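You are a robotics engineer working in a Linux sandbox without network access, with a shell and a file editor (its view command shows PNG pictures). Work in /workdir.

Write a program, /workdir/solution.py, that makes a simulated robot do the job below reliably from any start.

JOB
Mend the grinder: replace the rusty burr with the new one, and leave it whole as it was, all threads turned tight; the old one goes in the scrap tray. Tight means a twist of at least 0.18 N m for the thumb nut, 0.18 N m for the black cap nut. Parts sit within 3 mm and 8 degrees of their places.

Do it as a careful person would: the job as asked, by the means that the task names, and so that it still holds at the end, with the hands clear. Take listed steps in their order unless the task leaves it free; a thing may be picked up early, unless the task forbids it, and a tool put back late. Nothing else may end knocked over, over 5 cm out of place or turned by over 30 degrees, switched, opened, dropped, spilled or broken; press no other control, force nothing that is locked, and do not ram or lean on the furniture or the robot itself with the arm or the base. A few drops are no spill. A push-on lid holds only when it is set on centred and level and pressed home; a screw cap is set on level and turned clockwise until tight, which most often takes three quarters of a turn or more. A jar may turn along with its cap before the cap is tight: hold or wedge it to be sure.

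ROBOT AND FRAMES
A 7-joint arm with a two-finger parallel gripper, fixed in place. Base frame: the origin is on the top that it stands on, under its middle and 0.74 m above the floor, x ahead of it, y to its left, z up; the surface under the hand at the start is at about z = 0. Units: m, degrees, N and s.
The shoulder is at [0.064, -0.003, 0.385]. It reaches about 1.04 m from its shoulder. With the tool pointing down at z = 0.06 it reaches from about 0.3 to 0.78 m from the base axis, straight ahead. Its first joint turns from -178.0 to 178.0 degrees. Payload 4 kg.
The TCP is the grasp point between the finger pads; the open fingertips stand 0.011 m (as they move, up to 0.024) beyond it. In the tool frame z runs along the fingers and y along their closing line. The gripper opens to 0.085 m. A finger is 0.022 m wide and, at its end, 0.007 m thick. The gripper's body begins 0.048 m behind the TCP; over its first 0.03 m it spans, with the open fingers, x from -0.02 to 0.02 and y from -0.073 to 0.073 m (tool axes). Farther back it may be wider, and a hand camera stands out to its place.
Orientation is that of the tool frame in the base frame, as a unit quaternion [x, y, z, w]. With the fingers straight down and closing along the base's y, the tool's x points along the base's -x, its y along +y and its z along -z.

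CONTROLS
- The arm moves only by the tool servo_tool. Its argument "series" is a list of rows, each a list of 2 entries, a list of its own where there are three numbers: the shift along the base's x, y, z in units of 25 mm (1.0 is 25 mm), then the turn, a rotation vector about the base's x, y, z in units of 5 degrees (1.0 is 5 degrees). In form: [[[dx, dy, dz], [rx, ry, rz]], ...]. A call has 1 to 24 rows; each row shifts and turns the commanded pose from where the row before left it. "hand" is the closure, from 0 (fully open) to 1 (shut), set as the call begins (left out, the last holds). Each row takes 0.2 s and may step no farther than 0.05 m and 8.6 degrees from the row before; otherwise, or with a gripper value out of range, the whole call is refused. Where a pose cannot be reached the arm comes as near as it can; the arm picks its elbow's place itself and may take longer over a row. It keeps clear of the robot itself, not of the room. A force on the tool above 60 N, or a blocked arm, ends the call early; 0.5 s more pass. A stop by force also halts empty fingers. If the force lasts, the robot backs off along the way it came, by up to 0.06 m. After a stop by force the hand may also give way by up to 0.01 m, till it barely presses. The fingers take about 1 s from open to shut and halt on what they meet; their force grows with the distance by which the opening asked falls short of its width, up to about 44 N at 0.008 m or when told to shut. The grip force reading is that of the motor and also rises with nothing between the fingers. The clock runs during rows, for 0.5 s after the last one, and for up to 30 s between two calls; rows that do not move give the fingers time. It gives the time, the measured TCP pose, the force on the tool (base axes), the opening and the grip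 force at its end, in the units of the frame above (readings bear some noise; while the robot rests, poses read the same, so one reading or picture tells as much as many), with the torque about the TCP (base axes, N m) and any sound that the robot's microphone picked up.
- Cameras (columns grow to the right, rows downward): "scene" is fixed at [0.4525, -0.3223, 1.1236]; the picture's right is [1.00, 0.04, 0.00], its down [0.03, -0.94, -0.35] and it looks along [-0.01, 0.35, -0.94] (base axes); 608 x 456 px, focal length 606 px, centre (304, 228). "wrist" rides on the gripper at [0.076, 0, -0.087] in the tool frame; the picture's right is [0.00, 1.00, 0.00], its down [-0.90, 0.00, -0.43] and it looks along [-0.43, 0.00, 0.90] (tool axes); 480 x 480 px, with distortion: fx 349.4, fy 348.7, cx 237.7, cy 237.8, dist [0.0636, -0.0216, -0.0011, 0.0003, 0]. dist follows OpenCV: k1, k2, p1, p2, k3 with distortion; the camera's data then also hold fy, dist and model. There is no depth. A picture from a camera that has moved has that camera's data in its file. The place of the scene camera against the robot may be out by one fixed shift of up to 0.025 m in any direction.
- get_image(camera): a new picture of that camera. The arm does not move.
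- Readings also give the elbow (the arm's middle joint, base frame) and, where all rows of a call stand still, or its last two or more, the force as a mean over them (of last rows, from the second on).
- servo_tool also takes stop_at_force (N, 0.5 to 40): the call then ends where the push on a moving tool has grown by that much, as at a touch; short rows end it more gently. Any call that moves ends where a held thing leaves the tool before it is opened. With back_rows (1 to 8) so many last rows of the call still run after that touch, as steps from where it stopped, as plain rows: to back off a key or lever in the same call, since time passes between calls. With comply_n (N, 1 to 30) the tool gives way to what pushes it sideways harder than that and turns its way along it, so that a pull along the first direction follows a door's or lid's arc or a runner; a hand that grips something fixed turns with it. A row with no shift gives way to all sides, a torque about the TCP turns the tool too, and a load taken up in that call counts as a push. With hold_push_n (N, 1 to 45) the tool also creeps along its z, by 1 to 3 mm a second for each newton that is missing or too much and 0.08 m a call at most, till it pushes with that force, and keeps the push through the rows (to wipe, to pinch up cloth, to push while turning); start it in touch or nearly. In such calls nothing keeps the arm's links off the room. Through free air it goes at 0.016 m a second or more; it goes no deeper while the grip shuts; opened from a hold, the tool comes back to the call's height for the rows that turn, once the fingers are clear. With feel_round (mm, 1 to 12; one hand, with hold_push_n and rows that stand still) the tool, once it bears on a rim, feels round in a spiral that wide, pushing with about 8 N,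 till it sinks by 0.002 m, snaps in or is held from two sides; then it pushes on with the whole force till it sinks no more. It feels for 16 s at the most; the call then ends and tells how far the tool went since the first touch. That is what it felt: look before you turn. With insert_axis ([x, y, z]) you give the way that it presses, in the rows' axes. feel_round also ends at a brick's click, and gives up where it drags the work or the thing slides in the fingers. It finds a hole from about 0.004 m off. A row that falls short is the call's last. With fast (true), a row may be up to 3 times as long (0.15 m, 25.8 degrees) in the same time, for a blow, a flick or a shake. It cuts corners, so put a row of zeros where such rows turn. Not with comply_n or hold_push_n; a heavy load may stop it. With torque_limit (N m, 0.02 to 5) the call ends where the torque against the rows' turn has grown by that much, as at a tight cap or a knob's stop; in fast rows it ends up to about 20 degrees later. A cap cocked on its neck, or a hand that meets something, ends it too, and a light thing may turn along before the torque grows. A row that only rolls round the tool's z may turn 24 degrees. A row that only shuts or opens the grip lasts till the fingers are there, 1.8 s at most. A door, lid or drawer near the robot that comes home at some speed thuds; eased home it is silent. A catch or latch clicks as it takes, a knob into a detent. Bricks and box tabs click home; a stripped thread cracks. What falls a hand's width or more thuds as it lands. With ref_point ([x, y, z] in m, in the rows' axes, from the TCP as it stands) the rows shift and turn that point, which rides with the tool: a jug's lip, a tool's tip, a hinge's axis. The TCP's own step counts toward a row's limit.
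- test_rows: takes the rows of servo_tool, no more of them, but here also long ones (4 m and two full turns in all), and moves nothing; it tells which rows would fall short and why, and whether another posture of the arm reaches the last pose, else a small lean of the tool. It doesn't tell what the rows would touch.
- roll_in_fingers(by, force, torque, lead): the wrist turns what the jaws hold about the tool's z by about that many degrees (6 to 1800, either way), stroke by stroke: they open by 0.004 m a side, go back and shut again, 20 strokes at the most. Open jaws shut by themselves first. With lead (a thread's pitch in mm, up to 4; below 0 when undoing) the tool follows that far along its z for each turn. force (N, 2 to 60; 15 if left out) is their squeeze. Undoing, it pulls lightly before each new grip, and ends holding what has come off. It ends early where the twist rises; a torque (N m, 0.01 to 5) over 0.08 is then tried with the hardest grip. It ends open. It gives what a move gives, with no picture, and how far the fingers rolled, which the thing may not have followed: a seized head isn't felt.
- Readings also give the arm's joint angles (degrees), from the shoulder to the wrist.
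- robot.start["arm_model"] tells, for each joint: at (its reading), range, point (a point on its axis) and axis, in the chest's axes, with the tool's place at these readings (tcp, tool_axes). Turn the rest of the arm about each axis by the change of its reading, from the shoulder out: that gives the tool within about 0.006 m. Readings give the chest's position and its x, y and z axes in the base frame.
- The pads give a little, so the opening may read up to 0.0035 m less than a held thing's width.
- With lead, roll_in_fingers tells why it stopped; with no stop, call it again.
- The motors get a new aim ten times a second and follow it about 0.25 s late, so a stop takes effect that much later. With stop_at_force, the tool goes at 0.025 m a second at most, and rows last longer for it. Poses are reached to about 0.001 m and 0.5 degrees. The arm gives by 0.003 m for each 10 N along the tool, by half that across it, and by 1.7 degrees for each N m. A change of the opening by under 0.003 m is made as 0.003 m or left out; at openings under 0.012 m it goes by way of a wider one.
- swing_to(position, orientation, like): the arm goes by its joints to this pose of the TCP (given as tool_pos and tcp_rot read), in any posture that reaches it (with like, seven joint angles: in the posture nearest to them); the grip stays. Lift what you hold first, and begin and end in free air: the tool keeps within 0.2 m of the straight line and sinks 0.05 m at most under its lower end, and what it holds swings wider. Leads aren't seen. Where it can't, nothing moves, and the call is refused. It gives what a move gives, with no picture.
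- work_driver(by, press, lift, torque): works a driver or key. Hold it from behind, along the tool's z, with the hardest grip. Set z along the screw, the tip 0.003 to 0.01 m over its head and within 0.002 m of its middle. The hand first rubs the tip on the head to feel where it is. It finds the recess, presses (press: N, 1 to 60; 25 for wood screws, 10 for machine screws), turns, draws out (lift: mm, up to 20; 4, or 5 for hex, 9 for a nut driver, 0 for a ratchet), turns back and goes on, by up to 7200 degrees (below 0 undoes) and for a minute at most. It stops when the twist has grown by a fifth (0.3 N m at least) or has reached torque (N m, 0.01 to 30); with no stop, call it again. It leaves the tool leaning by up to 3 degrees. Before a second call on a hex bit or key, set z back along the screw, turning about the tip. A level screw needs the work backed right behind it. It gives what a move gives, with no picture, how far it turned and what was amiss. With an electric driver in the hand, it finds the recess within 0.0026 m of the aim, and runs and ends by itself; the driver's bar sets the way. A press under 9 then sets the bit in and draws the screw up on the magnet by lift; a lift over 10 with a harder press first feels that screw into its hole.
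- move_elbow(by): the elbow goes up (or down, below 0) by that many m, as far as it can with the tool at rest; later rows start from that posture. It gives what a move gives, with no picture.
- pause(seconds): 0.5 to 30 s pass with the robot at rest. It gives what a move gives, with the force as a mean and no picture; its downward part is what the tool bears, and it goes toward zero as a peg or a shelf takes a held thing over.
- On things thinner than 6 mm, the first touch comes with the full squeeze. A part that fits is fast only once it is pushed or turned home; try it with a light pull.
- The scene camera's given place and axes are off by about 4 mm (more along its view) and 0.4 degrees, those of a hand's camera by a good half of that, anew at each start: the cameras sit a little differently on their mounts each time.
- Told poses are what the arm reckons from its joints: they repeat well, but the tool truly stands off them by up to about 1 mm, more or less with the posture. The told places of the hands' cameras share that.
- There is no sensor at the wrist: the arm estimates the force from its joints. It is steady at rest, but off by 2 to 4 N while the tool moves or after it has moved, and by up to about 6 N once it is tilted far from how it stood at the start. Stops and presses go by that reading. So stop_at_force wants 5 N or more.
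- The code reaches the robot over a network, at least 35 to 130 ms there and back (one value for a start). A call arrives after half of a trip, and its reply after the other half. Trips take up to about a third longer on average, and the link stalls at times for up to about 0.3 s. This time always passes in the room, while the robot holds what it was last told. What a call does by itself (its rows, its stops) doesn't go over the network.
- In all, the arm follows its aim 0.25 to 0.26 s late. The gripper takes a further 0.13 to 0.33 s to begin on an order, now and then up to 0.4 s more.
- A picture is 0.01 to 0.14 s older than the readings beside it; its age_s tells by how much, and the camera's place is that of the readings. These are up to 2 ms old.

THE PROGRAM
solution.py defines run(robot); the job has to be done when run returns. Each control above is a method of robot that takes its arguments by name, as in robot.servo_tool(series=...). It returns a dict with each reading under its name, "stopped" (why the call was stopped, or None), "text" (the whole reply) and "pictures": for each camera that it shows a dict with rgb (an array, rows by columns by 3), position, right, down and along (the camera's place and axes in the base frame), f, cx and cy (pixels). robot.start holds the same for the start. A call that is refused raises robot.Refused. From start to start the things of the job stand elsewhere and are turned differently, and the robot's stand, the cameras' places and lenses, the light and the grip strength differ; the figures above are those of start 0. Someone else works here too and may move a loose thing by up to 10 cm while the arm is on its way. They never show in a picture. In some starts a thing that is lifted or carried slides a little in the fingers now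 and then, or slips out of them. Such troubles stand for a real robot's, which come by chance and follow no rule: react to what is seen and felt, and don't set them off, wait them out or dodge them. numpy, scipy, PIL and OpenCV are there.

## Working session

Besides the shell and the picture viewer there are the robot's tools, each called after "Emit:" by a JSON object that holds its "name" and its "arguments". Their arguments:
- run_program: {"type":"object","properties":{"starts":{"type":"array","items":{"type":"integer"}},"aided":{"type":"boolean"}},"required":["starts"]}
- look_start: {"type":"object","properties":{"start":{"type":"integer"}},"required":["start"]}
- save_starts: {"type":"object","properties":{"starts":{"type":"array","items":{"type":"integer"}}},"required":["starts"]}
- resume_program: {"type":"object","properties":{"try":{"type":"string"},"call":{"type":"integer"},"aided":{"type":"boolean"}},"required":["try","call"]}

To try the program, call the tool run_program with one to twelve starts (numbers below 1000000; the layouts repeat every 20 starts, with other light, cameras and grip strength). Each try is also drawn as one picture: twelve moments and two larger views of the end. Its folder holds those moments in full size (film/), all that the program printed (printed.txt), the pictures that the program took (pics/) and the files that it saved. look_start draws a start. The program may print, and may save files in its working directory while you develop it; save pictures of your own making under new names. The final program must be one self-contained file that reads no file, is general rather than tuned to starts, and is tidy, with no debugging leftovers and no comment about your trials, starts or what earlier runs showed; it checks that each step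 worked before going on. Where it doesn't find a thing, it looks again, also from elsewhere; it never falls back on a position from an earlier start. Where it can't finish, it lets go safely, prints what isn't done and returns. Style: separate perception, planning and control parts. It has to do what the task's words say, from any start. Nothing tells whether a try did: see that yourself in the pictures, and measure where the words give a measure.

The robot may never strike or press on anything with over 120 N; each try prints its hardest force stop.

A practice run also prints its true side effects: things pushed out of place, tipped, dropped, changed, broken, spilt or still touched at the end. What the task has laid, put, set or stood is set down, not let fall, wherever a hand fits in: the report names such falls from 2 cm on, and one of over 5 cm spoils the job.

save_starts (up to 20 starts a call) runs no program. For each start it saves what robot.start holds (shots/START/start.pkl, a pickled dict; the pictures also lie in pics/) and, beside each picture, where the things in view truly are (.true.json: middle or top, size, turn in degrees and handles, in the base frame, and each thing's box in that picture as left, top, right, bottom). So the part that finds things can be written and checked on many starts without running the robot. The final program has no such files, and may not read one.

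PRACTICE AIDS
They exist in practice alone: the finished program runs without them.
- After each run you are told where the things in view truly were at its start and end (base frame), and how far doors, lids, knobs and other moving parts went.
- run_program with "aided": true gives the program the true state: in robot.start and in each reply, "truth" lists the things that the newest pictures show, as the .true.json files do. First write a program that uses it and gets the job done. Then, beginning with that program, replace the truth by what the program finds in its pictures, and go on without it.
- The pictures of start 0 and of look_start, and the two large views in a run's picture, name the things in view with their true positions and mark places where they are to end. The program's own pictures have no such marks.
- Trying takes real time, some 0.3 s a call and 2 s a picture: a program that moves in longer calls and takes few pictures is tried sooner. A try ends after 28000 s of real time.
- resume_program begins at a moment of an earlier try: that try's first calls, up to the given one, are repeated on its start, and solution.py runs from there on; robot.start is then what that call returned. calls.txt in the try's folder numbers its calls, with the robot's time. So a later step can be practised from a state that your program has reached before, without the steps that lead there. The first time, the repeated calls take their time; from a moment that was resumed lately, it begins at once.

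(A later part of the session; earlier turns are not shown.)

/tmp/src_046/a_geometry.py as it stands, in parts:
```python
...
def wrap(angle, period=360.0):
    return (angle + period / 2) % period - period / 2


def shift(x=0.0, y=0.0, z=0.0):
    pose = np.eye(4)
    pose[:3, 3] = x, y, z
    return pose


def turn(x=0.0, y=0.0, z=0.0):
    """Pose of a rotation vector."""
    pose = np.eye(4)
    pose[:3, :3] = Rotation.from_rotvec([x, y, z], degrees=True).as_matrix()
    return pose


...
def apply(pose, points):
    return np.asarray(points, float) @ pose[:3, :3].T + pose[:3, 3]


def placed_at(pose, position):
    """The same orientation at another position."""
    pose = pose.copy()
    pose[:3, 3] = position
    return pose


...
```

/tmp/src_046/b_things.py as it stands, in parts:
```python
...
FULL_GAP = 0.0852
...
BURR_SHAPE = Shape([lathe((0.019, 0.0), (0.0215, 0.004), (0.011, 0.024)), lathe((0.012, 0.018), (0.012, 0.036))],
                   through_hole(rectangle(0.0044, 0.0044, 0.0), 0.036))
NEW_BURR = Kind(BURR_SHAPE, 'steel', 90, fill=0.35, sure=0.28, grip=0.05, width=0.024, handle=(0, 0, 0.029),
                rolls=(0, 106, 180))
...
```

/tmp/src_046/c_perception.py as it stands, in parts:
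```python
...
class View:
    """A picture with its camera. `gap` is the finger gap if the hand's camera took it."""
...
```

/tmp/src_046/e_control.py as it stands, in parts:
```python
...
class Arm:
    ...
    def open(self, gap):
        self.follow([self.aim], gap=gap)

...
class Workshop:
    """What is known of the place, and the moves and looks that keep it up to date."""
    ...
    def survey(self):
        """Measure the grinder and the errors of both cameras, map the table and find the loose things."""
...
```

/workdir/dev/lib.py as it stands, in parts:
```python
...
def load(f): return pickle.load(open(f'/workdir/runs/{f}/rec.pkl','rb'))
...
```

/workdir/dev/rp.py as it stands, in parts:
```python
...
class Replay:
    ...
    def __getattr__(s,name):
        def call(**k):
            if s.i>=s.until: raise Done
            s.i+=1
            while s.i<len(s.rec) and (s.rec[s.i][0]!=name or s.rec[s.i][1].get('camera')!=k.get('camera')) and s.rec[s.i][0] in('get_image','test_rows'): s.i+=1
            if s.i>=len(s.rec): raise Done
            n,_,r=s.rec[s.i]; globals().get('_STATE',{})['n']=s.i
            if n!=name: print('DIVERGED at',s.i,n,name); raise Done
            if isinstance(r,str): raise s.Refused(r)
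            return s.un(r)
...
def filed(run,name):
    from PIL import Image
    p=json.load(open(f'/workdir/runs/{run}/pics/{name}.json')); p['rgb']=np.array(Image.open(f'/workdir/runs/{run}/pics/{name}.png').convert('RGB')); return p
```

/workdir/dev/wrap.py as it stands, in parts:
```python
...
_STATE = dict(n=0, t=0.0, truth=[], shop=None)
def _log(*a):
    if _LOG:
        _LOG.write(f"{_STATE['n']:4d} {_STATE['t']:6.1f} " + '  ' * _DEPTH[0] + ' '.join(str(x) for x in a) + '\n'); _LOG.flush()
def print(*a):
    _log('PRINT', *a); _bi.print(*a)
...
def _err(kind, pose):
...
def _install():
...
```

View /tmp/m201b.png

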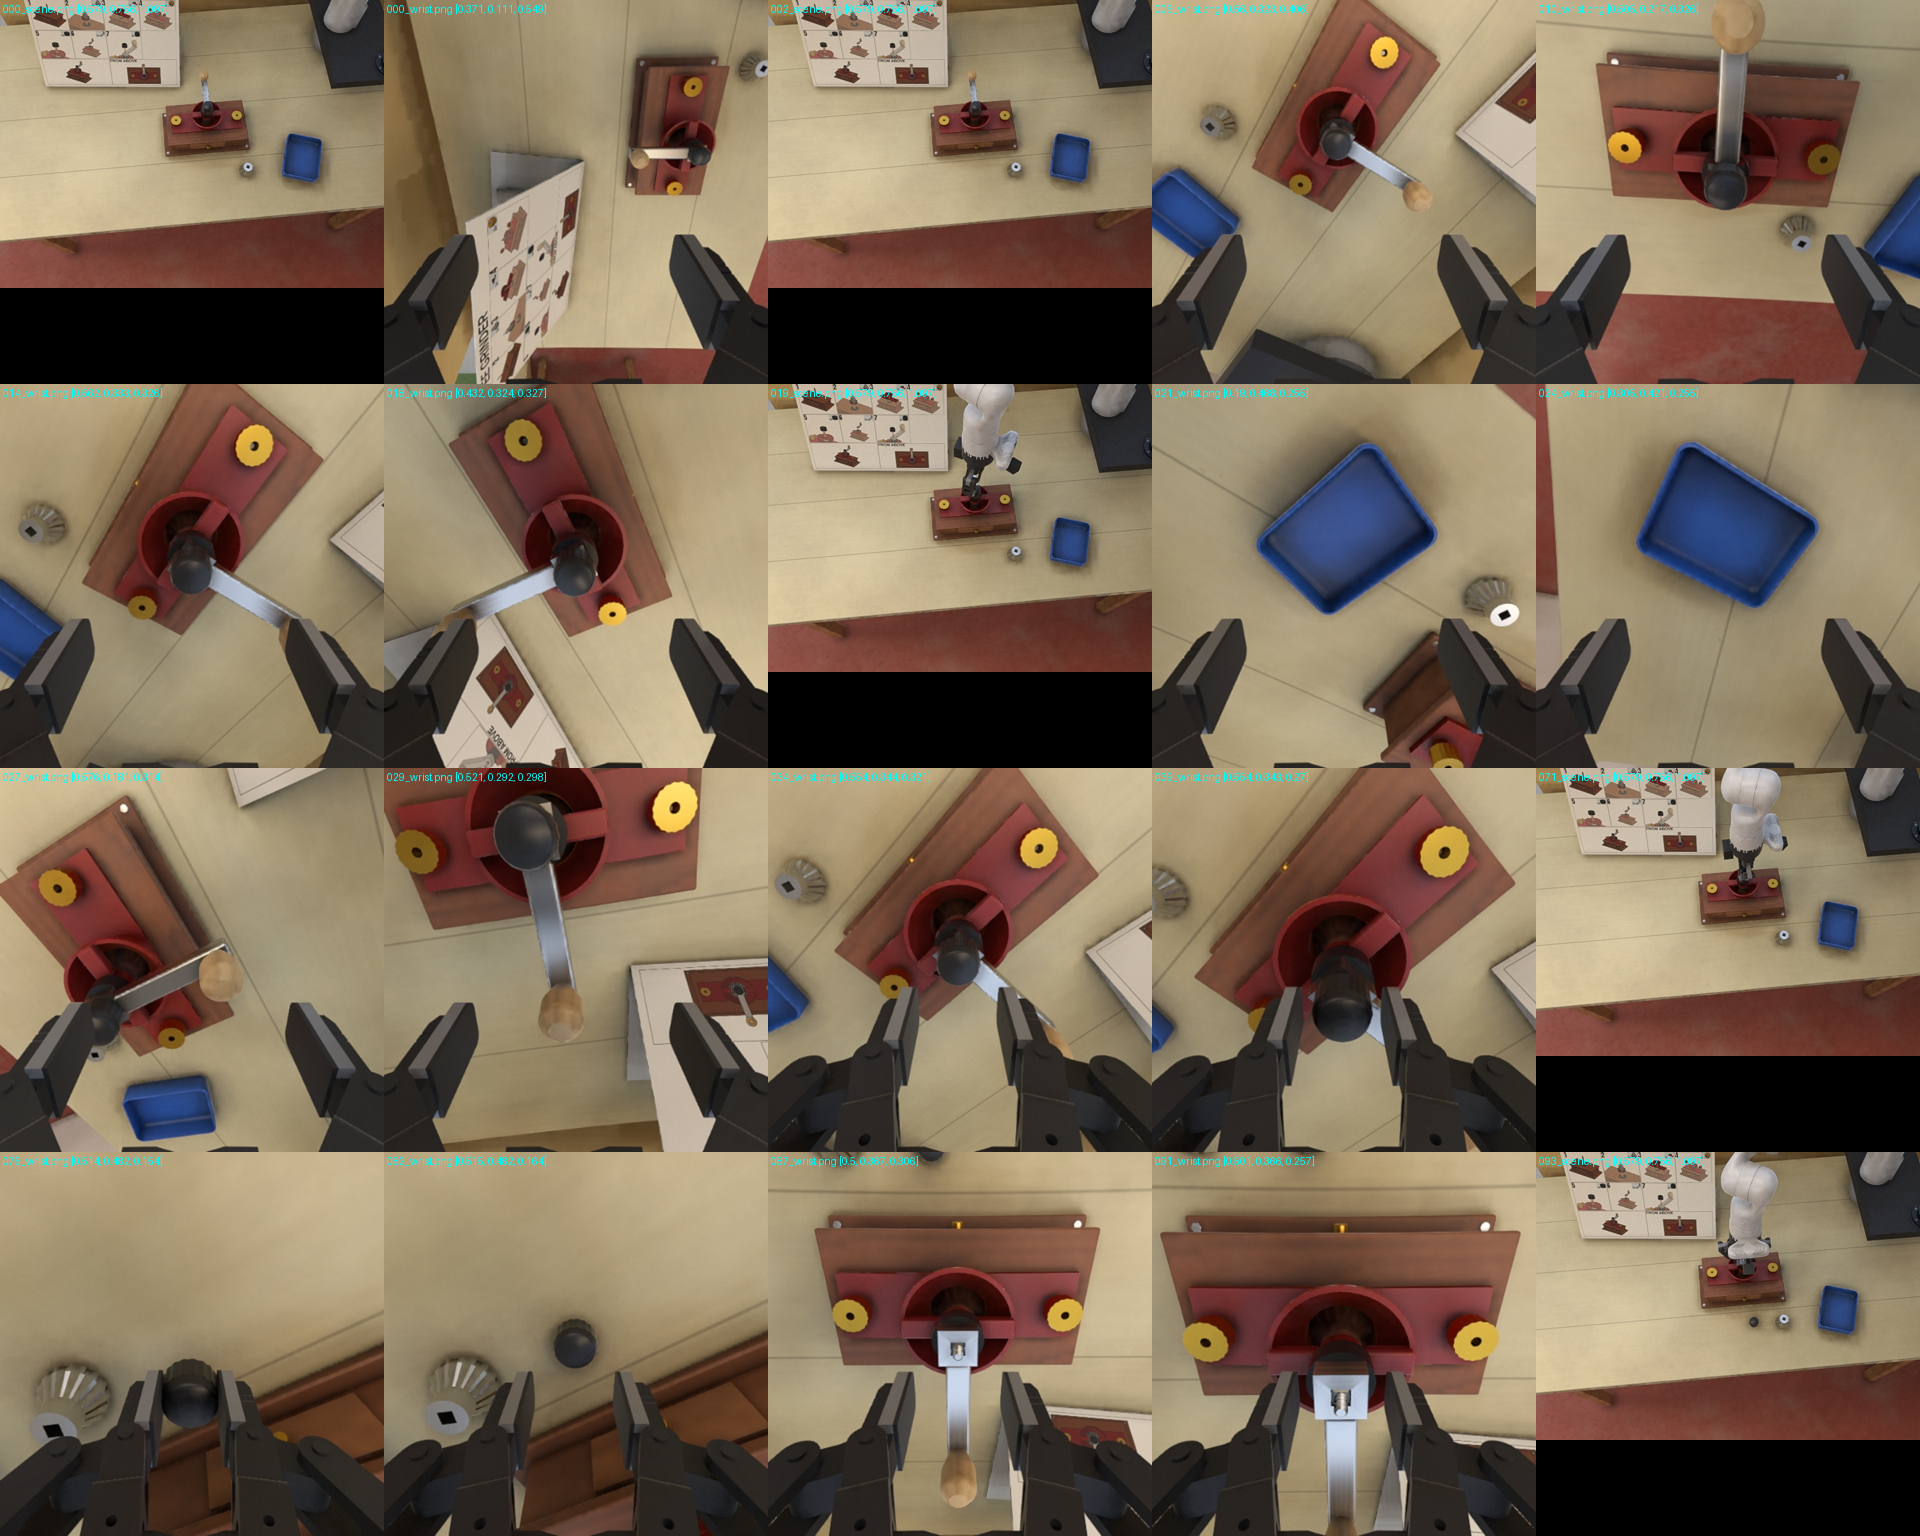

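```bash
cd /workdir; cat dev/lib.py | head -40; cat > dev/filerp.py <<'E'
# replay the survey of a run from its saved pictures: filerp.py run
import sys,os,glob,json
exec(open('/workdir/dev/rp.py').read()); exec(open('/workdir/dev/wrap.py').read())
class FileRobot:
    class Refused(Exception): pass
    def __init__(s,run):
        s.run=run; s.names=[os.path.basename(f)[:-4] for f in sorted(glob.glob(f'/workdir/runs/{run}/pics/*.png'))][2:]
        s.tool=View(filed(run,'000_wrist'),None,FULL_GAP).tool; s.gap=FULL_GAP; s.start=s.read()
    def read(s):
        return {'tool_pos':s.tool[:3,3].copy(),'tcp_rot':Rotation.from_matrix(s.tool[:3,:3]).as_quat(),'finger_gap':s.gap,'joint angles':[0,0,0,90,0,70,0],'stopped':None,'text':'','pictures':{}}
    def servo_tool(s,series,**k):
        for d,r in series: s.tool=placed_at(turn(*np.array(r)*5)@s.tool,s.tool[:3,3]+np.array(d)*0.025)
        return s.read()
    def swing_to(s,position,orientation,like):
        s.tool=shift(*position)@turn(*Rotation.from_quat(orientation).as_rotvec(degrees=True)); return s.read()
    def test_rows(s,**k): return s.read()
    def get_image(s,camera):
        n=s.names.pop(0)
        if camera not in n: raise Done
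        p=filed(s.run,n); r=s.read(); r['pictures']={camera:p}
        if camera=='wrist':
            t=View(p,None,s.gap).tool; off=np.linalg.norm((t-s.tool)[:3,3]); s.tool=t
            _log('. pic',n,f'asked {off*1e3:.0f} mm off')
            if off>0.01: raise Done
        else: _log('. pic',n)
        return r
if __name__=='__main__':
    _LOG=sys.stdout; _install(); _STATE['truth0']=[]
    shop=Workshop(FileRobot(sys.argv[1]))
    try: shop.survey()
    except Done: print('diverged')
    print('new burr',_err(NEW_BURR,shop.new_burr.pose))
E
python dev/filerp.py 046_start201 2>&1 | cut -c1-260
```

```text
import glob,pickle,time,sys,json
for _f in sorted(glob.glob(__import__('os').environ.get('SRC','/workdir/src')+'/*.py')): exec(compile(open(_f).read(),_f,'exec'))
np.set_printoptions(precision=2,suppress=True,linewidth=170)
def load(f): return pickle.load(open(f'/workdir/runs/{f}/rec.pkl','rb'))
RUNS=['009_start9','011_start29','011_start36','011_start22','011_start27','011_start31','011_start33','011_start35']+[f'008_start{s}' for s in (0,1,3,5,8,13,14)]
def gpose(rec):
    for r in rec:
        for t in r[2]:
            if t['name']=='grinder hopper': return shift(*t['centre'][:2])@turn(z=t['yaw'])
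def draw(im,view,shape,pose,sc,org,col=(0,255,0)):
    pts,sp=shape.visible_edges(apply(inverse(pose),view.pose[:3,3]))
    for q in view.project(apply(pose,pts)):
        u=((q+0.5-org)*sc-0.5)
        if np.all(np.abs(u)<1e4): cv2.circle(im,(int(round(u[0])),int(round(u[1]))),1,col,-1)
def crop(rgb,centre,half,sc):
    org=np.round(np.array(centre)-half).astype(int)
    M=np.array([[sc,0,(0.5-org[0])*sc-0.5],[0,sc,(0.5-org[1])*sc-0.5]],float)
    return cv2.warpAffine(np.ascontiguousarray(rgb[:,:,::-1]),M,(int(round(2*half*sc)),)*2,flags=cv2.INTER_CUBIC),org
def sheet(ims,cols,out):
    h=max(i.shape[0] for i in ims); w=max(i.shape[1] for i in ims); rows=(len(ims)+cols-1)//cols
    M=np.zeros((rows*h,cols*w,3),np.uint8)
    for k,i in enumerate(ims): M[k//cols*h:k//cols*h+i.shape[0],k%cols*w:k%cols*w+i.shape[1]]=i
    cv2.imwrite(out,M)
def label(im,t,y=14): cv2.putText(im,t,(3,y),0,0.42,(0,0,0),3); cv2.putText(im,t,(3,y),0,0.42,(0,255,255),1); return im
def painted(rgb,v):
    im=np.zeros_like(rgb)+40
    for c,col in dict(table=(150,150,150),steel=(255,255,255),rust=(0,90,160),red=(0,0,255),yellow=(0,255,255),blue=(255,0,0),black=(0,160,0)).items(): im[v.mask(c)]=col
    return im
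   0    0.0 SURVEY
   0    0.0   . pic 002_scene
   0    0.0   . pic 006_wrist asked 1 mm off
   0    0.0   . pic 010_wrist asked 2 mm off
   0    0.0   . pic 014_wrist asked 1 mm off
   0    0.0   . pic 018_wrist asked 1 mm off
   0    0.0   ~ measure_grinder 0.6
   0    0.0   . pic 019_scene
   0    0.0   FIND scrap tray
   0    0.0     ~ candidates bmill scrap 0.54 [231.0,404.0,-0.0] (0.2s)
   0    0.0     ~ candidates bmill scrap 0.55 [231.0,404.0,-0.0] (0.1s)
   0    0.0     _INSPECT scrap tray
   0    0.0       . pic 021_wrist asked 1 mm off
   0    0.0       . pic 024_wrist asked 1 mm off
   0    0.0       ~ identify bmill scrap 0.58 at [233.0,405.0,15.0] yaw 72 tilt 0.1 (0.5s)
   0    0.0   FIND new burr
   0    0.0     ~ candidates new burr 0.38 [496.0,207.0,107.0]; 0.30 [383.0,423.0,22.0]; 0.16 [282.0,458.0,36.0]; 0.15 [413.0,347.0,22.0] (0.5s)
   0    0.0     ~ candidates new burr 0.28 [380.0,434.0,22.0]; 0.23 [331.0,-166.0,22.0]; 0.17 [379.0,349.0,22.0]; 0.07 [282.0,458.0,36.0] (0.4s)
   0    0.0     _INSPECT new burr
   0    0.0       . pic 027_wrist asked 0 mm off
   0    0.0       . pic 029_wrist asked 1 mm off
   0    0.0       ~ identify new burr 0.40 at [473.0,243.0,46.0] yaw -147 tilt 69.7 (4.3s)
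   0    0.0   = grinder [500.3,290.8,-0.3] yaw 179.8 camerr [0.2,-0.5,-3.3] scene [3.6,9.1,-0.3]
   0    0.0 PRINT new burr at [473.0,243.0,46.0] yaw -147 tilt 69.7
new burr at [473.0,243.0,46.0] yaw -147 tilt 69.7
```

```bash
cd /workdir; nproc; cat dev/audit.py | head -50; ls shots | paste -sd' '; ls runs | sed 's/_start/ /' | awk '$1>=30{a[$1]=a[$1]" "$2} END{for(k in a)print k":"a[k]}' | sort; ls runs/*/calls.pkl | wc -l; python - <<'E'
import json,glob
for s in (1,21,41):
    for f in glob.glob(f'shots/{s}/**/*scene*.true.json',recursive=True):
        j=json.load(open(f)); print(s,[ (t['name'],t.get('centre'),t.get('yaw')) for t in (j if isinstance(j,list) else j['things']) if 'new' in t['name']])
E
```

```text
2
# clearance of hand and load from the leaflet (true start pose of the layout) along the commanded paths
exec(open('/workdir/dev/rp.py').read())
from scipy.spatial import cKDTree
import os
if not os.path.exists('/workdir/dev/leaf.json'):
    D=pickle.load(open('/tmp/surveys.pkl','rb')); json.dump({k:d['leaf'] for k,d in D.items()},open('/workdir/dev/leaf.json','w'))
LEAF=json.load(open('/workdir/dev/leaf.json'))
def leaf_points(lay):
    L=LEAF[str(lay)]; P=shift(*L['centre'][:2])@turn(z=L['yaw'])
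    s,u=np.meshgrid(np.linspace(-.21,.21,106),np.linspace(0,1,75)); s,u=s.ravel(),u.ravel()
    return apply(P,np.vstack([np.column_stack([s,-0.0965+0.135*u,0.265*u]),np.column_stack([s,-0.0965+0.193*u,0*u+0.002])]))
SH={'new burr':BURR_SHAPE,'rusty burr':BURR_SHAPE,'hopper':HOPPER.shape,'crank':CRANK.shape,'collar':COLLAR.shape,'cap nut':CAP_NUT.shape,'left thumb nut':THUMB_NUT.shape,'right thumb nut':THUMB_NUT.shape}
def paths_of(run):
    f=f'/workdir/runs/{run}/paths.pkl'
    if os.path.exists(f): return pickle.load(open(f,'rb'))
    rec=calls(run); job=Repair(Replay(rec,10**6)); out=[]; of=Arm.follow
    def follow(self,poses,gap=None,**o):
        out.append((job.shop.robot.i+1,[self.aim]+list(poses),self.gap,job.shop.load and job.shop.load.name,job.shop.held)); return of(self,poses,gap,**o)
    Arm.follow=follow
    try: job.run()
    except Done: pass
    Arm.follow=of
    pickle.dump(out,open(f,'wb')); return out
for run in [r.split('/')[-1] for a in sys.argv[1:] for r in sorted(glob.glob(f'/workdir/runs/{a}*'))]:
    tree=cKDTree(leaf_points(int(run.split('start')[1])%20)); res=[]
    for n,poses,gap,load,held in paths_of(run):
        pts=hand_points(gap); k=len(pts)
        if load: pts=np.vstack([pts,apply(held,SH[load].points)])
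        d=np.array([tree.query(apply(p,pts),distance_upper_bound=0.06)[0] for p in poses]); i,j=np.unravel_index(d.argmin(),d.shape)
        if d.min()<0.06: res.append((d.min(),n,'load '+load if j>=k else 'hand',apply(poses[i],pts[j])))
    print(run,' | '.join(f'{d*1e3:.0f}mm call {n} {w} z{p[2]*1e3:.0f}' for d,n,w,p in sorted(res,key=lambda r:r[0])[:4]),flush=True)
0 1 10 11 12 13 14 15 16 17 18 19 2 3 4 5 6 7 8 9
030: 135
031: 40 42 43 44 45 46 47 49 55 57
032: 40 41 46 48 50 55
033: 46
034: 46
035: 140 141 142 143 144 145 146 147 148 149 150 151
036: 151
037: 151 46 57
038: 152 153 154 155 156 157 158 159 160 161 162 171
039: 164 165 166 169 170 173 174 175 176 177 178 182
040: 173
041: 173
042: 183 184 185 193
043: 173
044: 176 184
045: 173 184
046: 200 201 202 203 204 205 206 207 208 209 210 211
119
1 [('new burr', [0.395, 0.423, 0.018], -112.0)]
```

```bash
cd /workdir; cat > dev/survey_audit.py <<'E'
import sys,io
__name__='x'
exec(open('/workdir/dev/filerp.py').read())
def truth(lay):
    f=glob.glob(f'/workdir/shots/{lay}/**/*scene*.true.json',recursive=True)[0]; j=json.load(open(f))
    t=[t for t in (j if isinstance(j,list) else j['things']) if t['name']=='new burr']
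    return np.array(t[0]['centre']) if t else np.full(3,np.nan)
_install(); _STATE['truth0']=[]
for run_ in sys.argv[1:]:
    _LOG=io.StringIO(); shop=Workshop(FileRobot(run_)); div=''
    try: shop.survey()
    except Done: div='DIVERGED'
    except Exception as e: div='EXC '+repr(e)
    L=_LOG.getvalue().split('FIND new burr')[-1]
    T=truth(int(run_.split('start')[1])%20)
    err=np.linalg.norm(apply(shop.new_burr.pose,BURR_SHAPE.centre)-T)*1e3 if shop.new_burr.pose is not None else -1
    _bi.print(run_,f'err {err:.0f}',div,'true',_r(T,0),'|',' || '.join(l.split('new burr')[1].strip()[:62] for l in L.split('\n') if 'candidates' in l or 'identify' in l),flush=True)
E
R=$(ls runs | grep -E '^(046|042|039|038|035)_' ); echo $R | wc -w
export OMP_NUM_THREADS=1 OPENBLAS_NUM_THREADS=1
time (echo $R | xargs -n 13 -P 2 python dev/survey_audit.py > /tmp/sa0.txt 2>&1); sort /tmp/sa0.txt | cut -c1-330
```

```text
52
035_start140 err 1  true [732.0,13.0,18.0] | 0.36 [751.0,-6.0,36.0]; 0.27 [801.0,91.0,22.0]; 0.24 [352.0,39 || 0.36 [751.0,-6.0,36.0]; 0.26 [834.0,93.0,22.0]; 0.23 [354.0,39 || 0.53 at [732.0,14.0,18.0] yaw 89 tilt 0.0 (3.0s)
035_start141 err 1  true [395.0,423.0,18.0] | 0.56 [394.0,426.0,0.0]; 0.16 [397.0,333.0,22.0]; 0.10 [275.0,4 || 0.55 [394.0,425.0,0.0]; 0.12 [412.0,345.0,22.0]; 0.11 [275.0,4 || 0.43 at [394.0,422.0,18.0] yaw -22 tilt 0.0 (2.0s)
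035_start142 err 1  true [555.0,428.0,18.0] | 0.36 [556.0,451.0,22.0]; 0.22 [560.0,252.0,92.0]; 0.14 [257.0, || 0.47 [559.0,439.0,36.0]; 0.21 [267.0,386.0,22.0]; 0.10 [313.0, || 0.44 at [556.0,428.0,18.0] yaw 35 tilt 0.0 (2.1s)
035_start143 err 1  true [511.0,457.0,18.0] | 0.38 [489.0,469.0,22.0]; 0.29 [-64.0,626.0,22.0]; 0.24 [416.0, || 0.38 [489.0,468.0,22.0]; 0.30 [-64.0,626.0,22.0]; 0.28 [418.0, || 0.49 at [511.0,456.0,18.0] yaw 15 tilt 0.0 (2.1s)
035_start144 err 1  true [634.0,-17.0,18.0] | 0.40 [632.0,-24.0,36.0]; 0.19 [559.0,90.0,36.0]; 0.19 [775.0,9 || 0.41 [632.0,-24.0,36.0]; 0.20 [577.0,112.0,22.0]; 0.14 [774.0, || 0.41 at [634.0,-16.0,18.0] yaw 39 tilt 0.0 (2.4s)
035_start145 err 1  true [232.0,-681.0,18.0] | 0.24 [31.0,-659.0,22.0]; 0.23 [87.0,-588.0,107.0]; 0.15 [53.0, || 0.57 [231.0,-679.0,0.0]; 0.21 [90.0,-598.0,76.0]; 0.15 [68.0,- || 0.49 at [232.0,-680.0,18.0] yaw 50 tilt 0.0 (2.0s)
035_start146 err 1  true [576.0,-114.0,18.0] | 0.34 [586.0,-120.0,36.0]; 0.25 [696.0,62.0,22.0]; 0.22 [679.0, || 0.38 [590.0,-138.0,22.0]; 0.23 [698.0,78.0,22.0]; 0.22 [678.0, || 0.52 at [576.0,-115.0,18.0] yaw 37 tilt 0.0 (2.8s)
035_start147 err 0  true [179.0,434.0,18.0] | 0.53 [181.0,435.0,0.0]; 0.25 [359.0,338.0,22.0]; 0.16 [546.0,3 || 0.52 [181.0,435.0,0.0]; 0.17 [348.0,332.0,22.0]; 0.15 [615.0,3 || 0.41 at [179.0,434.0,18.0] yaw 69 tilt 0.0 (2.5s)
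035_start148 err 1  true [441.0,40.0,18.0] | 0.36 [450.0,46.0,36.0]; 0.18 [550.0,-36.0,22.0]; 0.12 [485.0,- || 0.38 [450.0,45.0,36.0]; 0.20 [448.0,-112.0,22.0]; 0.12 [534.0, || 0.49 at [441.0,41.0,18.0] yaw 46 tilt 0.0 (1.5s)
035_start149 err 2  true [87.0,415.0,18.0] | 0.54 [83.0,417.0,0.0]; 0.19 [151.0,341.0,22.0]; 0.19 [379.0,34 || 0.39 [93.0,422.0,36.0]; 0.21 [363.0,331.0,22.0]; 0.02 [408.0,2 || 0.45 at [86.0,416.0,18.0] yaw 26 tilt 0.0 (1.4s)
035_start150 err 1  true [617.0,0.0,18.0] | 0.56 [622.0,-3.0,0.0]; 0.17 [769.0,113.0,22.0]; 0.14 [869.0,13 || 0.32 [638.0,-14.0,36.0]; 0.16 [405.0,-124.0,22.0]; 0.15 [563.0 || 0.54 at [618.0,-1.0,18.0] yaw 33 tilt 0.0 (3.0s)
035_start151 err 1  true [532.0,436.0,18.0] | 0.59 [533.0,436.0,0.0]; 0.34 [514.0,172.0,22.0]; 0.22 [413.0,3 || 0.60 [533.0,436.0,0.0]; 0.23 [413.0,295.0,22.0]; 0.21 [425.0,2 || 0.39 at [532.0,435.0,18.0] yaw 73 tilt 0.0 (1.5s)
038_start152 err 0  true [237.0,310.0,18.0] | 0.40 [261.0,329.0,36.0]; 0.22 [169.0,545.0,22.0] (0.2s) || 0.41 [261.0,329.0,36.0]; 0.21 [182.0,543.0,22.0]; 0.20 [191.0, || 0.49 at [237.0,310.0,18.0] yaw 13 tilt 0.0 (2.1s)
038_start153 err 1  true [494.0,4.0,18.0] | 0.32 [501.0,-3.0,22.0]; 0.26 [316.0,-34.0,22.0]; 0.18 [207.0,- || 0.42 [505.0,2.0,36.0]; 0.26 [403.0,154.0,36.0]; 0.23 [408.0,25 || 0.55 at [494.0,4.0,18.0] yaw 77 tilt 0.0 (2.3s)
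038_start154 err 1  true [720.0,129.0,18.0] | 0.44 [722.0,108.0,22.0]; 0.22 [664.0,-25.0,22.0]; 0.20 [726.0, || 0.43 [705.0,118.0,22.0]; 0.18 [716.0,-130.0,22.0]; 0.17 [659.0 || 0.55 at [721.0,129.0,18.0] yaw 4 tilt 0.0 (1.9s)
038_start155 err 2  true [309.0,-274.0,18.0] | 0.55 [313.0,-271.0,0.0]; 0.22 [295.0,-191.0,22.0]; 0.15 [175.0 || 0.49 [313.0,-271.0,0.0]; 0.19 [272.0,-196.0,22.0]; 0.15 [175.0 || 0.44 at [309.0,-272.0,18.0] yaw 4 tilt 0.0 (2.4s)
038_start156 err 1  true [354.0,385.0,18.0] | 0.40 [360.0,398.0,36.0]; 0.22 [240.0,408.0,22.0]; 0.22 [448.0, || 0.40 [360.0,398.0,36.0]; 0.22 [234.0,413.0,22.0]; 0.19 [448.0, || 0.44 at [355.0,385.0,18.0] yaw 13 tilt 0.0 (2.0s)
038_start157 err 1  true [634.0,-127.0,18.0] | 0.32 [650.0,-126.0,22.0]; 0.27 [656.0,-132.0,22.0]; 0.24 [695. || 0.36 [650.0,-126.0,22.0]; 0.30 [634.0,-154.0,22.0]; 0.28 [493. || 0.48 at [634.0,-126.0,18.0] yaw 49 tilt 0.0 (2.6s)
038_start158 err 1  true [313.0,462.0,18.0] | 0.51 [306.0,466.0,-0.0]; 0.26 [193.0,414.0,22.0]; 0.20 [632.0, || 0.36 [298.0,487.0,36.0]; 0.22 [187.0,418.0,22.0]; 0.21 [632.0, || 0.43 at [312.0,462.0,18.0] yaw -9 tilt 0.0 (2.6s)
038_start159 err 1  true [572.0,447.0,18.0] | 0.34 [565.0,451.0,36.0]; 0.23 [476.0,346.0,22.0]; 0.21 [439.0, || 0.43 [574.0,450.0,36.0]; 0.26 [473.0,364.0,22.0]; 0.20 [439.0, || 0.47 at [573.0,446.0,18.0] yaw 67 tilt 0.0 (1.6s)
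038_start160 err 2  true [732.0,13.0,18.0] | 0.44 [735.0,-5.0,22.0]; 0.24 [578.0,179.0,22.0]; 0.12 [579.0,1 || 0.43 [735.0,-5.0,22.0]; 0.08 [563.0,120.0,22.0] (0.2s) || 0.41 at [733.0,15.0,18.0] yaw 88 tilt 0.0 (2.4s)
038_start161 err 1  true [395.0,423.0,18.0] | 0.43 [395.0,433.0,36.0]; 0.19 [270.0,454.0,22.0]; 0.16 [191.0, || 0.44 [394.0,433.0,36.0]; 0.22 [269.0,455.0,22.0]; 0.15 [379.0, || 0.50 at [394.0,424.0,18.0] yaw 68 tilt 0.0 (2.4s)
038_start162 err 1  true [555.0,428.0,18.0] | 0.42 [553.0,436.0,36.0]; 0.31 [591.0,276.0,70.0]; 0.14 [419.0, || 0.41 [553.0,436.0,36.0]; 0.25 [431.0,271.0,22.0]; 0.19 [436.0, || 0.50 at [554.0,428.0,18.0] yaw 37 tilt 0.0 (2.1s)
038_start171 err 1  true [532.0,436.0,18.0] | 0.48 [532.0,439.0,0.0]; 0.28 [398.0,348.0,22.0]; 0.25 [505.0,5 || 0.48 [532.0,439.0,0.0]; 0.30 [399.0,350.0,22.0]; 0.25 [505.0,5 || 0.43 at [531.0,435.0,18.0] yaw -14 tilt 0.0 (1.3s)
039_start164 err 1  true [634.0,-17.0,18.0] | 0.34 [409.0,195.0,92.0]; 0.34 [628.0,-26.0,36.0]; 0.27 [745.0, || 0.40 [627.0,-25.0,36.0]; 0.23 [745.0,103.0,36.0]; 0.22 [551.0, || 0.44 at [634.0,-18.0,18.0] yaw 39 tilt 0.0 (2.4s)
039_start165 err 2  true [232.0,-681.0,18.0] | 0.56 [233.0,-682.0,-0.0]; 0.23 [43.0,-621.0,22.0]; 0.20 [37.0, || 0.41 [218.0,-693.0,22.0]; 0.25 [43.0,-621.0,22.0]; 0.15 [52.0, || 0.51 at [233.0,-680.0,18.0] yaw 51 tilt 0.0 (2.1s)
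039_start166 err 1  true [576.0,-114.0,18.0] | 0.34 [582.0,-123.0,36.0]; 0.29 [682.0,39.0,22.0]; 0.24 [672.0, || 0.34 [583.0,-123.0,36.0]; 0.28 [656.0,5.0,22.0]; 0.26 [683.0,8 || 0.41 at [577.0,-114.0,18.0] yaw 36 tilt 0.0 (2.6s)
039_start169 err 0  true [87.0,415.0,18.0] | 0.36 [94.0,424.0,36.0]; 0.22 [186.0,340.0,22.0]; 0.18 [387.0,3 || 0.32 [100.0,421.0,22.0]; 0.28 [195.0,344.0,36.0]; 0.18 [113.0, || 0.46 at [87.0,415.0,18.0] yaw 26 tilt 0.0 (2.4s)
039_start170 err 1  true [617.0,0.0,18.0] | 0.47 [619.0,-7.0,36.0]; 0.20 [541.0,106.0,22.0]; 0.19 [796.0,9 || 0.47 [619.0,-6.0,36.0]; 0.22 [574.0,120.0,22.0]; 0.21 [580.0,1 || 0.39 at [617.0,1.0,18.0] yaw 32 tilt 0.0 (2.5s)
039_start173 err 1  true [494.0,4.0,18.0] | 0.41 [502.0,9.0,36.0]; 0.19 [311.0,-42.0,22.0]; 0.18 [373.0,16 || 0.41 [503.0,9.0,36.0]; 0.17 [383.0,161.0,22.0]; 0.16 [293.0,-3 || 0.53 at [493.0,5.0,18.0] yaw 77 tilt 0.0 (1.8s)
039_start174 err 0  true [720.0,129.0,18.0] | 0.42 [712.0,112.0,22.0]; 0.29 [447.0,-12.0,36.0]; 0.21 [691.0, || 0.40 [710.0,114.0,22.0]; 0.29 [447.0,-11.0,36.0]; 0.20 [673.0, || 0.50 at [720.0,129.0,18.0] yaw 3 tilt 0.0 (2.5s)
039_start175 err 1  true [309.0,-274.0,18.0] | 0.46 [309.0,-276.0,-0.0]; 0.35 [296.0,-290.0,22.0]; 0.16 [292. || 0.42 [309.0,-277.0,0.0]; 0.39 [322.0,-275.0,22.0]; 0.18 [271.0 || 0.39 at [309.0,-273.0,18.0] yaw 5 tilt 0.0 (1.7s)
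039_start176 err 1  true [354.0,385.0,18.0] | 0.43 [353.0,395.0,36.0]; 0.33 [523.0,227.0,22.0]; 0.23 [224.0, || 0.42 [353.0,395.0,36.0]; 0.33 [432.0,292.0,-0.0]; 0.23 [215.0, || 0.40 at [354.0,385.0,18.0] yaw 13 tilt 0.0 (2.7s)
039_start177 err 2  true [634.0,-127.0,18.0] | 0.54 [634.0,-130.0,0.0]; 0.26 [698.0,25.0,22.0]; 0.19 [679.0,1 || 0.53 [634.0,-130.0,0.0]; 0.26 [681.0,-3.0,36.0]; 0.19 [765.0,- || 0.44 at [634.0,-125.0,18.0] yaw 48 tilt 0.0 (2.5s)
039_start178 err 1  true [313.0,462.0,18.0] | 0.42 [314.0,462.0,0.0] (0.1s) || 0.44 [314.0,462.0,0.0]; 0.26 [171.0,383.0,22.0]; 0.23 [278.0,3 || 0.45 at [313.0,461.0,18.0] yaw 81 tilt 0.0 (2.1s)
039_start182 err 1  true [555.0,428.0,18.0] | 0.28 [544.0,420.0,22.0]; 0.18 [266.0,382.0,22.0]; 0.16 [335.0, || 0.32 [542.0,428.0,22.0]; 0.18 [318.0,389.0,22.0]; 0.15 [266.0, || 0.50 at [554.0,428.0,18.0] yaw 38 tilt 0.0 (1.5s)
042_start183 err 1  true [511.0,457.0,18.0] | 0.51 [510.0,460.0,0.0]; 0.26 [962.0,-94.0,22.0]; 0.25 [256.0,3 || 0.33 [505.0,467.0,36.0]; 0.23 [221.0,398.0,22.0]; 0.20 [141.0, || 0.46 at [510.0,457.0,18.0] yaw 16 tilt 0.0 (2.2s)
042_start184 err 2  true [634.0,-17.0,18.0] | 0.48 [629.0,-28.0,36.0]; 0.23 [828.0,95.0,36.0]; 0.22 [780.0,1 || 0.58 [634.0,-21.0,0.0]; 0.23 [739.0,104.0,22.0]; 0.21 [829.0,9 || 0.40 at [636.0,-17.0,18.0] yaw 41 tilt 0.0 (2.5s)
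042_start185 err 0  true [232.0,-681.0,18.0] | 0.59 [244.0,-684.0,0.0]; 0.24 [57.0,-692.0,22.0]; 0.21 [46.0,- || 0.49 [227.0,-681.0,22.0]; 0.24 [28.0,-715.0,22.0]; 0.17 [65.0, || 0.56 at [232.0,-681.0,18.0] yaw 51 tilt 0.0 (2.1s)
042_start193 err 1  true [494.0,4.0,18.0] | 0.35 [514.0,-5.0,22.0]; 0.31 [500.0,18.0,22.0]; 0.23 [399.0,19 || 0.37 [504.0,-0.0,36.0]; 0.26 [397.0,-48.0,22.0]; 0.22 [408.0,2 || 0.53 at [495.0,5.0,18.0] yaw -12 tilt 0.0 (2.0s)
046_start200 err 1  true [732.0,13.0,18.0] | 0.56 [734.0,11.0,-0.0]; 0.25 [777.0,91.0,22.0]; 0.22 [776.0,85 || 0.57 [734.0,11.0,-0.0]; 0.24 [790.0,97.0,22.0]; 0.21 [556.0,19 || 0.44 at [731.0,12.0,18.0] yaw 89 tilt 0.0 (3.0s)
046_start201 err 198  true [395.0,423.0,18.0] | 0.38 [496.0,207.0,107.0]; 0.30 [383.0,423.0,22.0]; 0.16 [282.0 || 0.28 [380.0,434.0,22.0]; 0.23 [331.0,-166.0,22.0]; 0.17 [379.0 || 0.40 at [473.0,243.0,46.0] yaw -147 tilt 69.7 (5.0s)
046_start202 err 1  true [555.0,428.0,18.0] | 0.53 [557.0,430.0,0.0]; 0.24 [435.0,355.0,22.0]; 0.18 [587.0,2 || 0.55 [557.0,430.0,0.0]; 0.26 [450.0,342.0,22.0] (0.2s) || 0.47 at [556.0,428.0,18.0] yaw 37 tilt 0.0 (1.7s)
046_start203 err 1  true [511.0,457.0,18.0] | 0.55 [510.0,460.0,0.0]; 0.23 [247.0,392.0,36.0]; 0.19 [161.0,3 || 0.56 [510.0,460.0,0.0]; 0.27 [256.0,391.0,22.0]; 0.17 [49.0,63 || 0.49 at [510.0,458.0,18.0] yaw 15 tilt 0.0 (1.9s)
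046_start204 err 1  true [634.0,-17.0,18.0] | 0.36 [640.0,-30.0,36.0]; 0.24 [330.0,101.0,22.0]; 0.23 [786.0, || 0.38 [640.0,-29.0,36.0]; 0.24 [761.0,115.0,22.0]; 0.24 [841.0, || 0.53 at [634.0,-18.0,18.0] yaw 39 tilt 0.0 (2.5s)
046_start205 err 2  true [232.0,-681.0,18.0] | 0.43 [218.0,-697.0,22.0]; 0.29 [48.0,-626.0,22.0]; 0.23 [149.0 || 0.31 [239.0,-688.0,22.0]; 0.28 [48.0,-626.0,22.0]; 0.22 [149.0 || 0.56 at [234.0,-681.0,18.0] yaw 50 tilt 0.0 (2.1s)
046_start206 err 1  true [576.0,-114.0,18.0] | 0.50 [578.0,-116.0,0.0]; 0.22 [700.0,77.0,22.0]; 0.22 [672.0,7 || 0.51 [578.0,-116.0,0.0]; 0.25 [688.0,5.0,22.0]; 0.24 [698.0,76 || 0.51 at [575.0,-114.0,18.0] yaw 38 tilt 0.0 (2.5s)
046_start207 err 1  true [179.0,434.0,18.0] | 0.39 [186.0,441.0,36.0]; 0.28 [397.0,345.0,22.0]; 0.24 [296.0, || 0.49 [178.0,434.0,0.0]; 0.25 [283.0,370.0,36.0]; 0.20 [377.0,3 || 0.45 at [178.0,434.0,18.0] yaw 71 tilt 0.0 (2.3s)
046_start208 err 1  true [441.0,40.0,18.0] | 0.53 [443.0,41.0,0.0]; 0.28 [383.0,414.0,22.0]; 0.27 [376.0,11 || 0.35 [455.0,22.0,22.0]; 0.26 [383.0,414.0,22.0]; 0.22 [388.0,9 || 0.44 at [441.0,41.0,18.0] yaw 47 tilt 0.0 (1.5s)
046_start209 err 1  true [87.0,415.0,18.0] | 0.43 [83.0,420.0,0.0]; 0.26 [186.0,357.0,22.0] (0.2s) || 0.44 [82.0,420.0,0.0]; 0.28 [187.0,357.0,22.0] (0.2s) || 0.51 at [86.0,415.0,18.0] yaw 28 tilt 0.0 (1.9s)
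046_start210 err 1  true [617.0,0.0,18.0] | 0.56 [619.0,1.0,0.0]; 0.20 [820.0,104.0,22.0]; 0.10 [557.0,101 || 0.56 [619.0,1.0,0.0]; 0.15 [802.0,94.0,36.0]; 0.07 [864.0,139. || 0.42 at [617.0,1.0,18.0] yaw 33 tilt 0.0 (2.5s)
046_start211 err 1  true [532.0,436.0,18.0] | 0.56 [531.0,436.0,0.0]; 0.27 [409.0,333.0,22.0]; 0.04 [251.0,- || 0.57 [531.0,436.0,0.0]; 0.29 [367.0,-145.0,22.0]; 0.28 [411.0, || 0.49 at [532.0,435.0,18.0] yaw 75 tilt 0.0 (1.6s)
real	3m13.806s
user	5m57.708s
sys	0m1.635s
```

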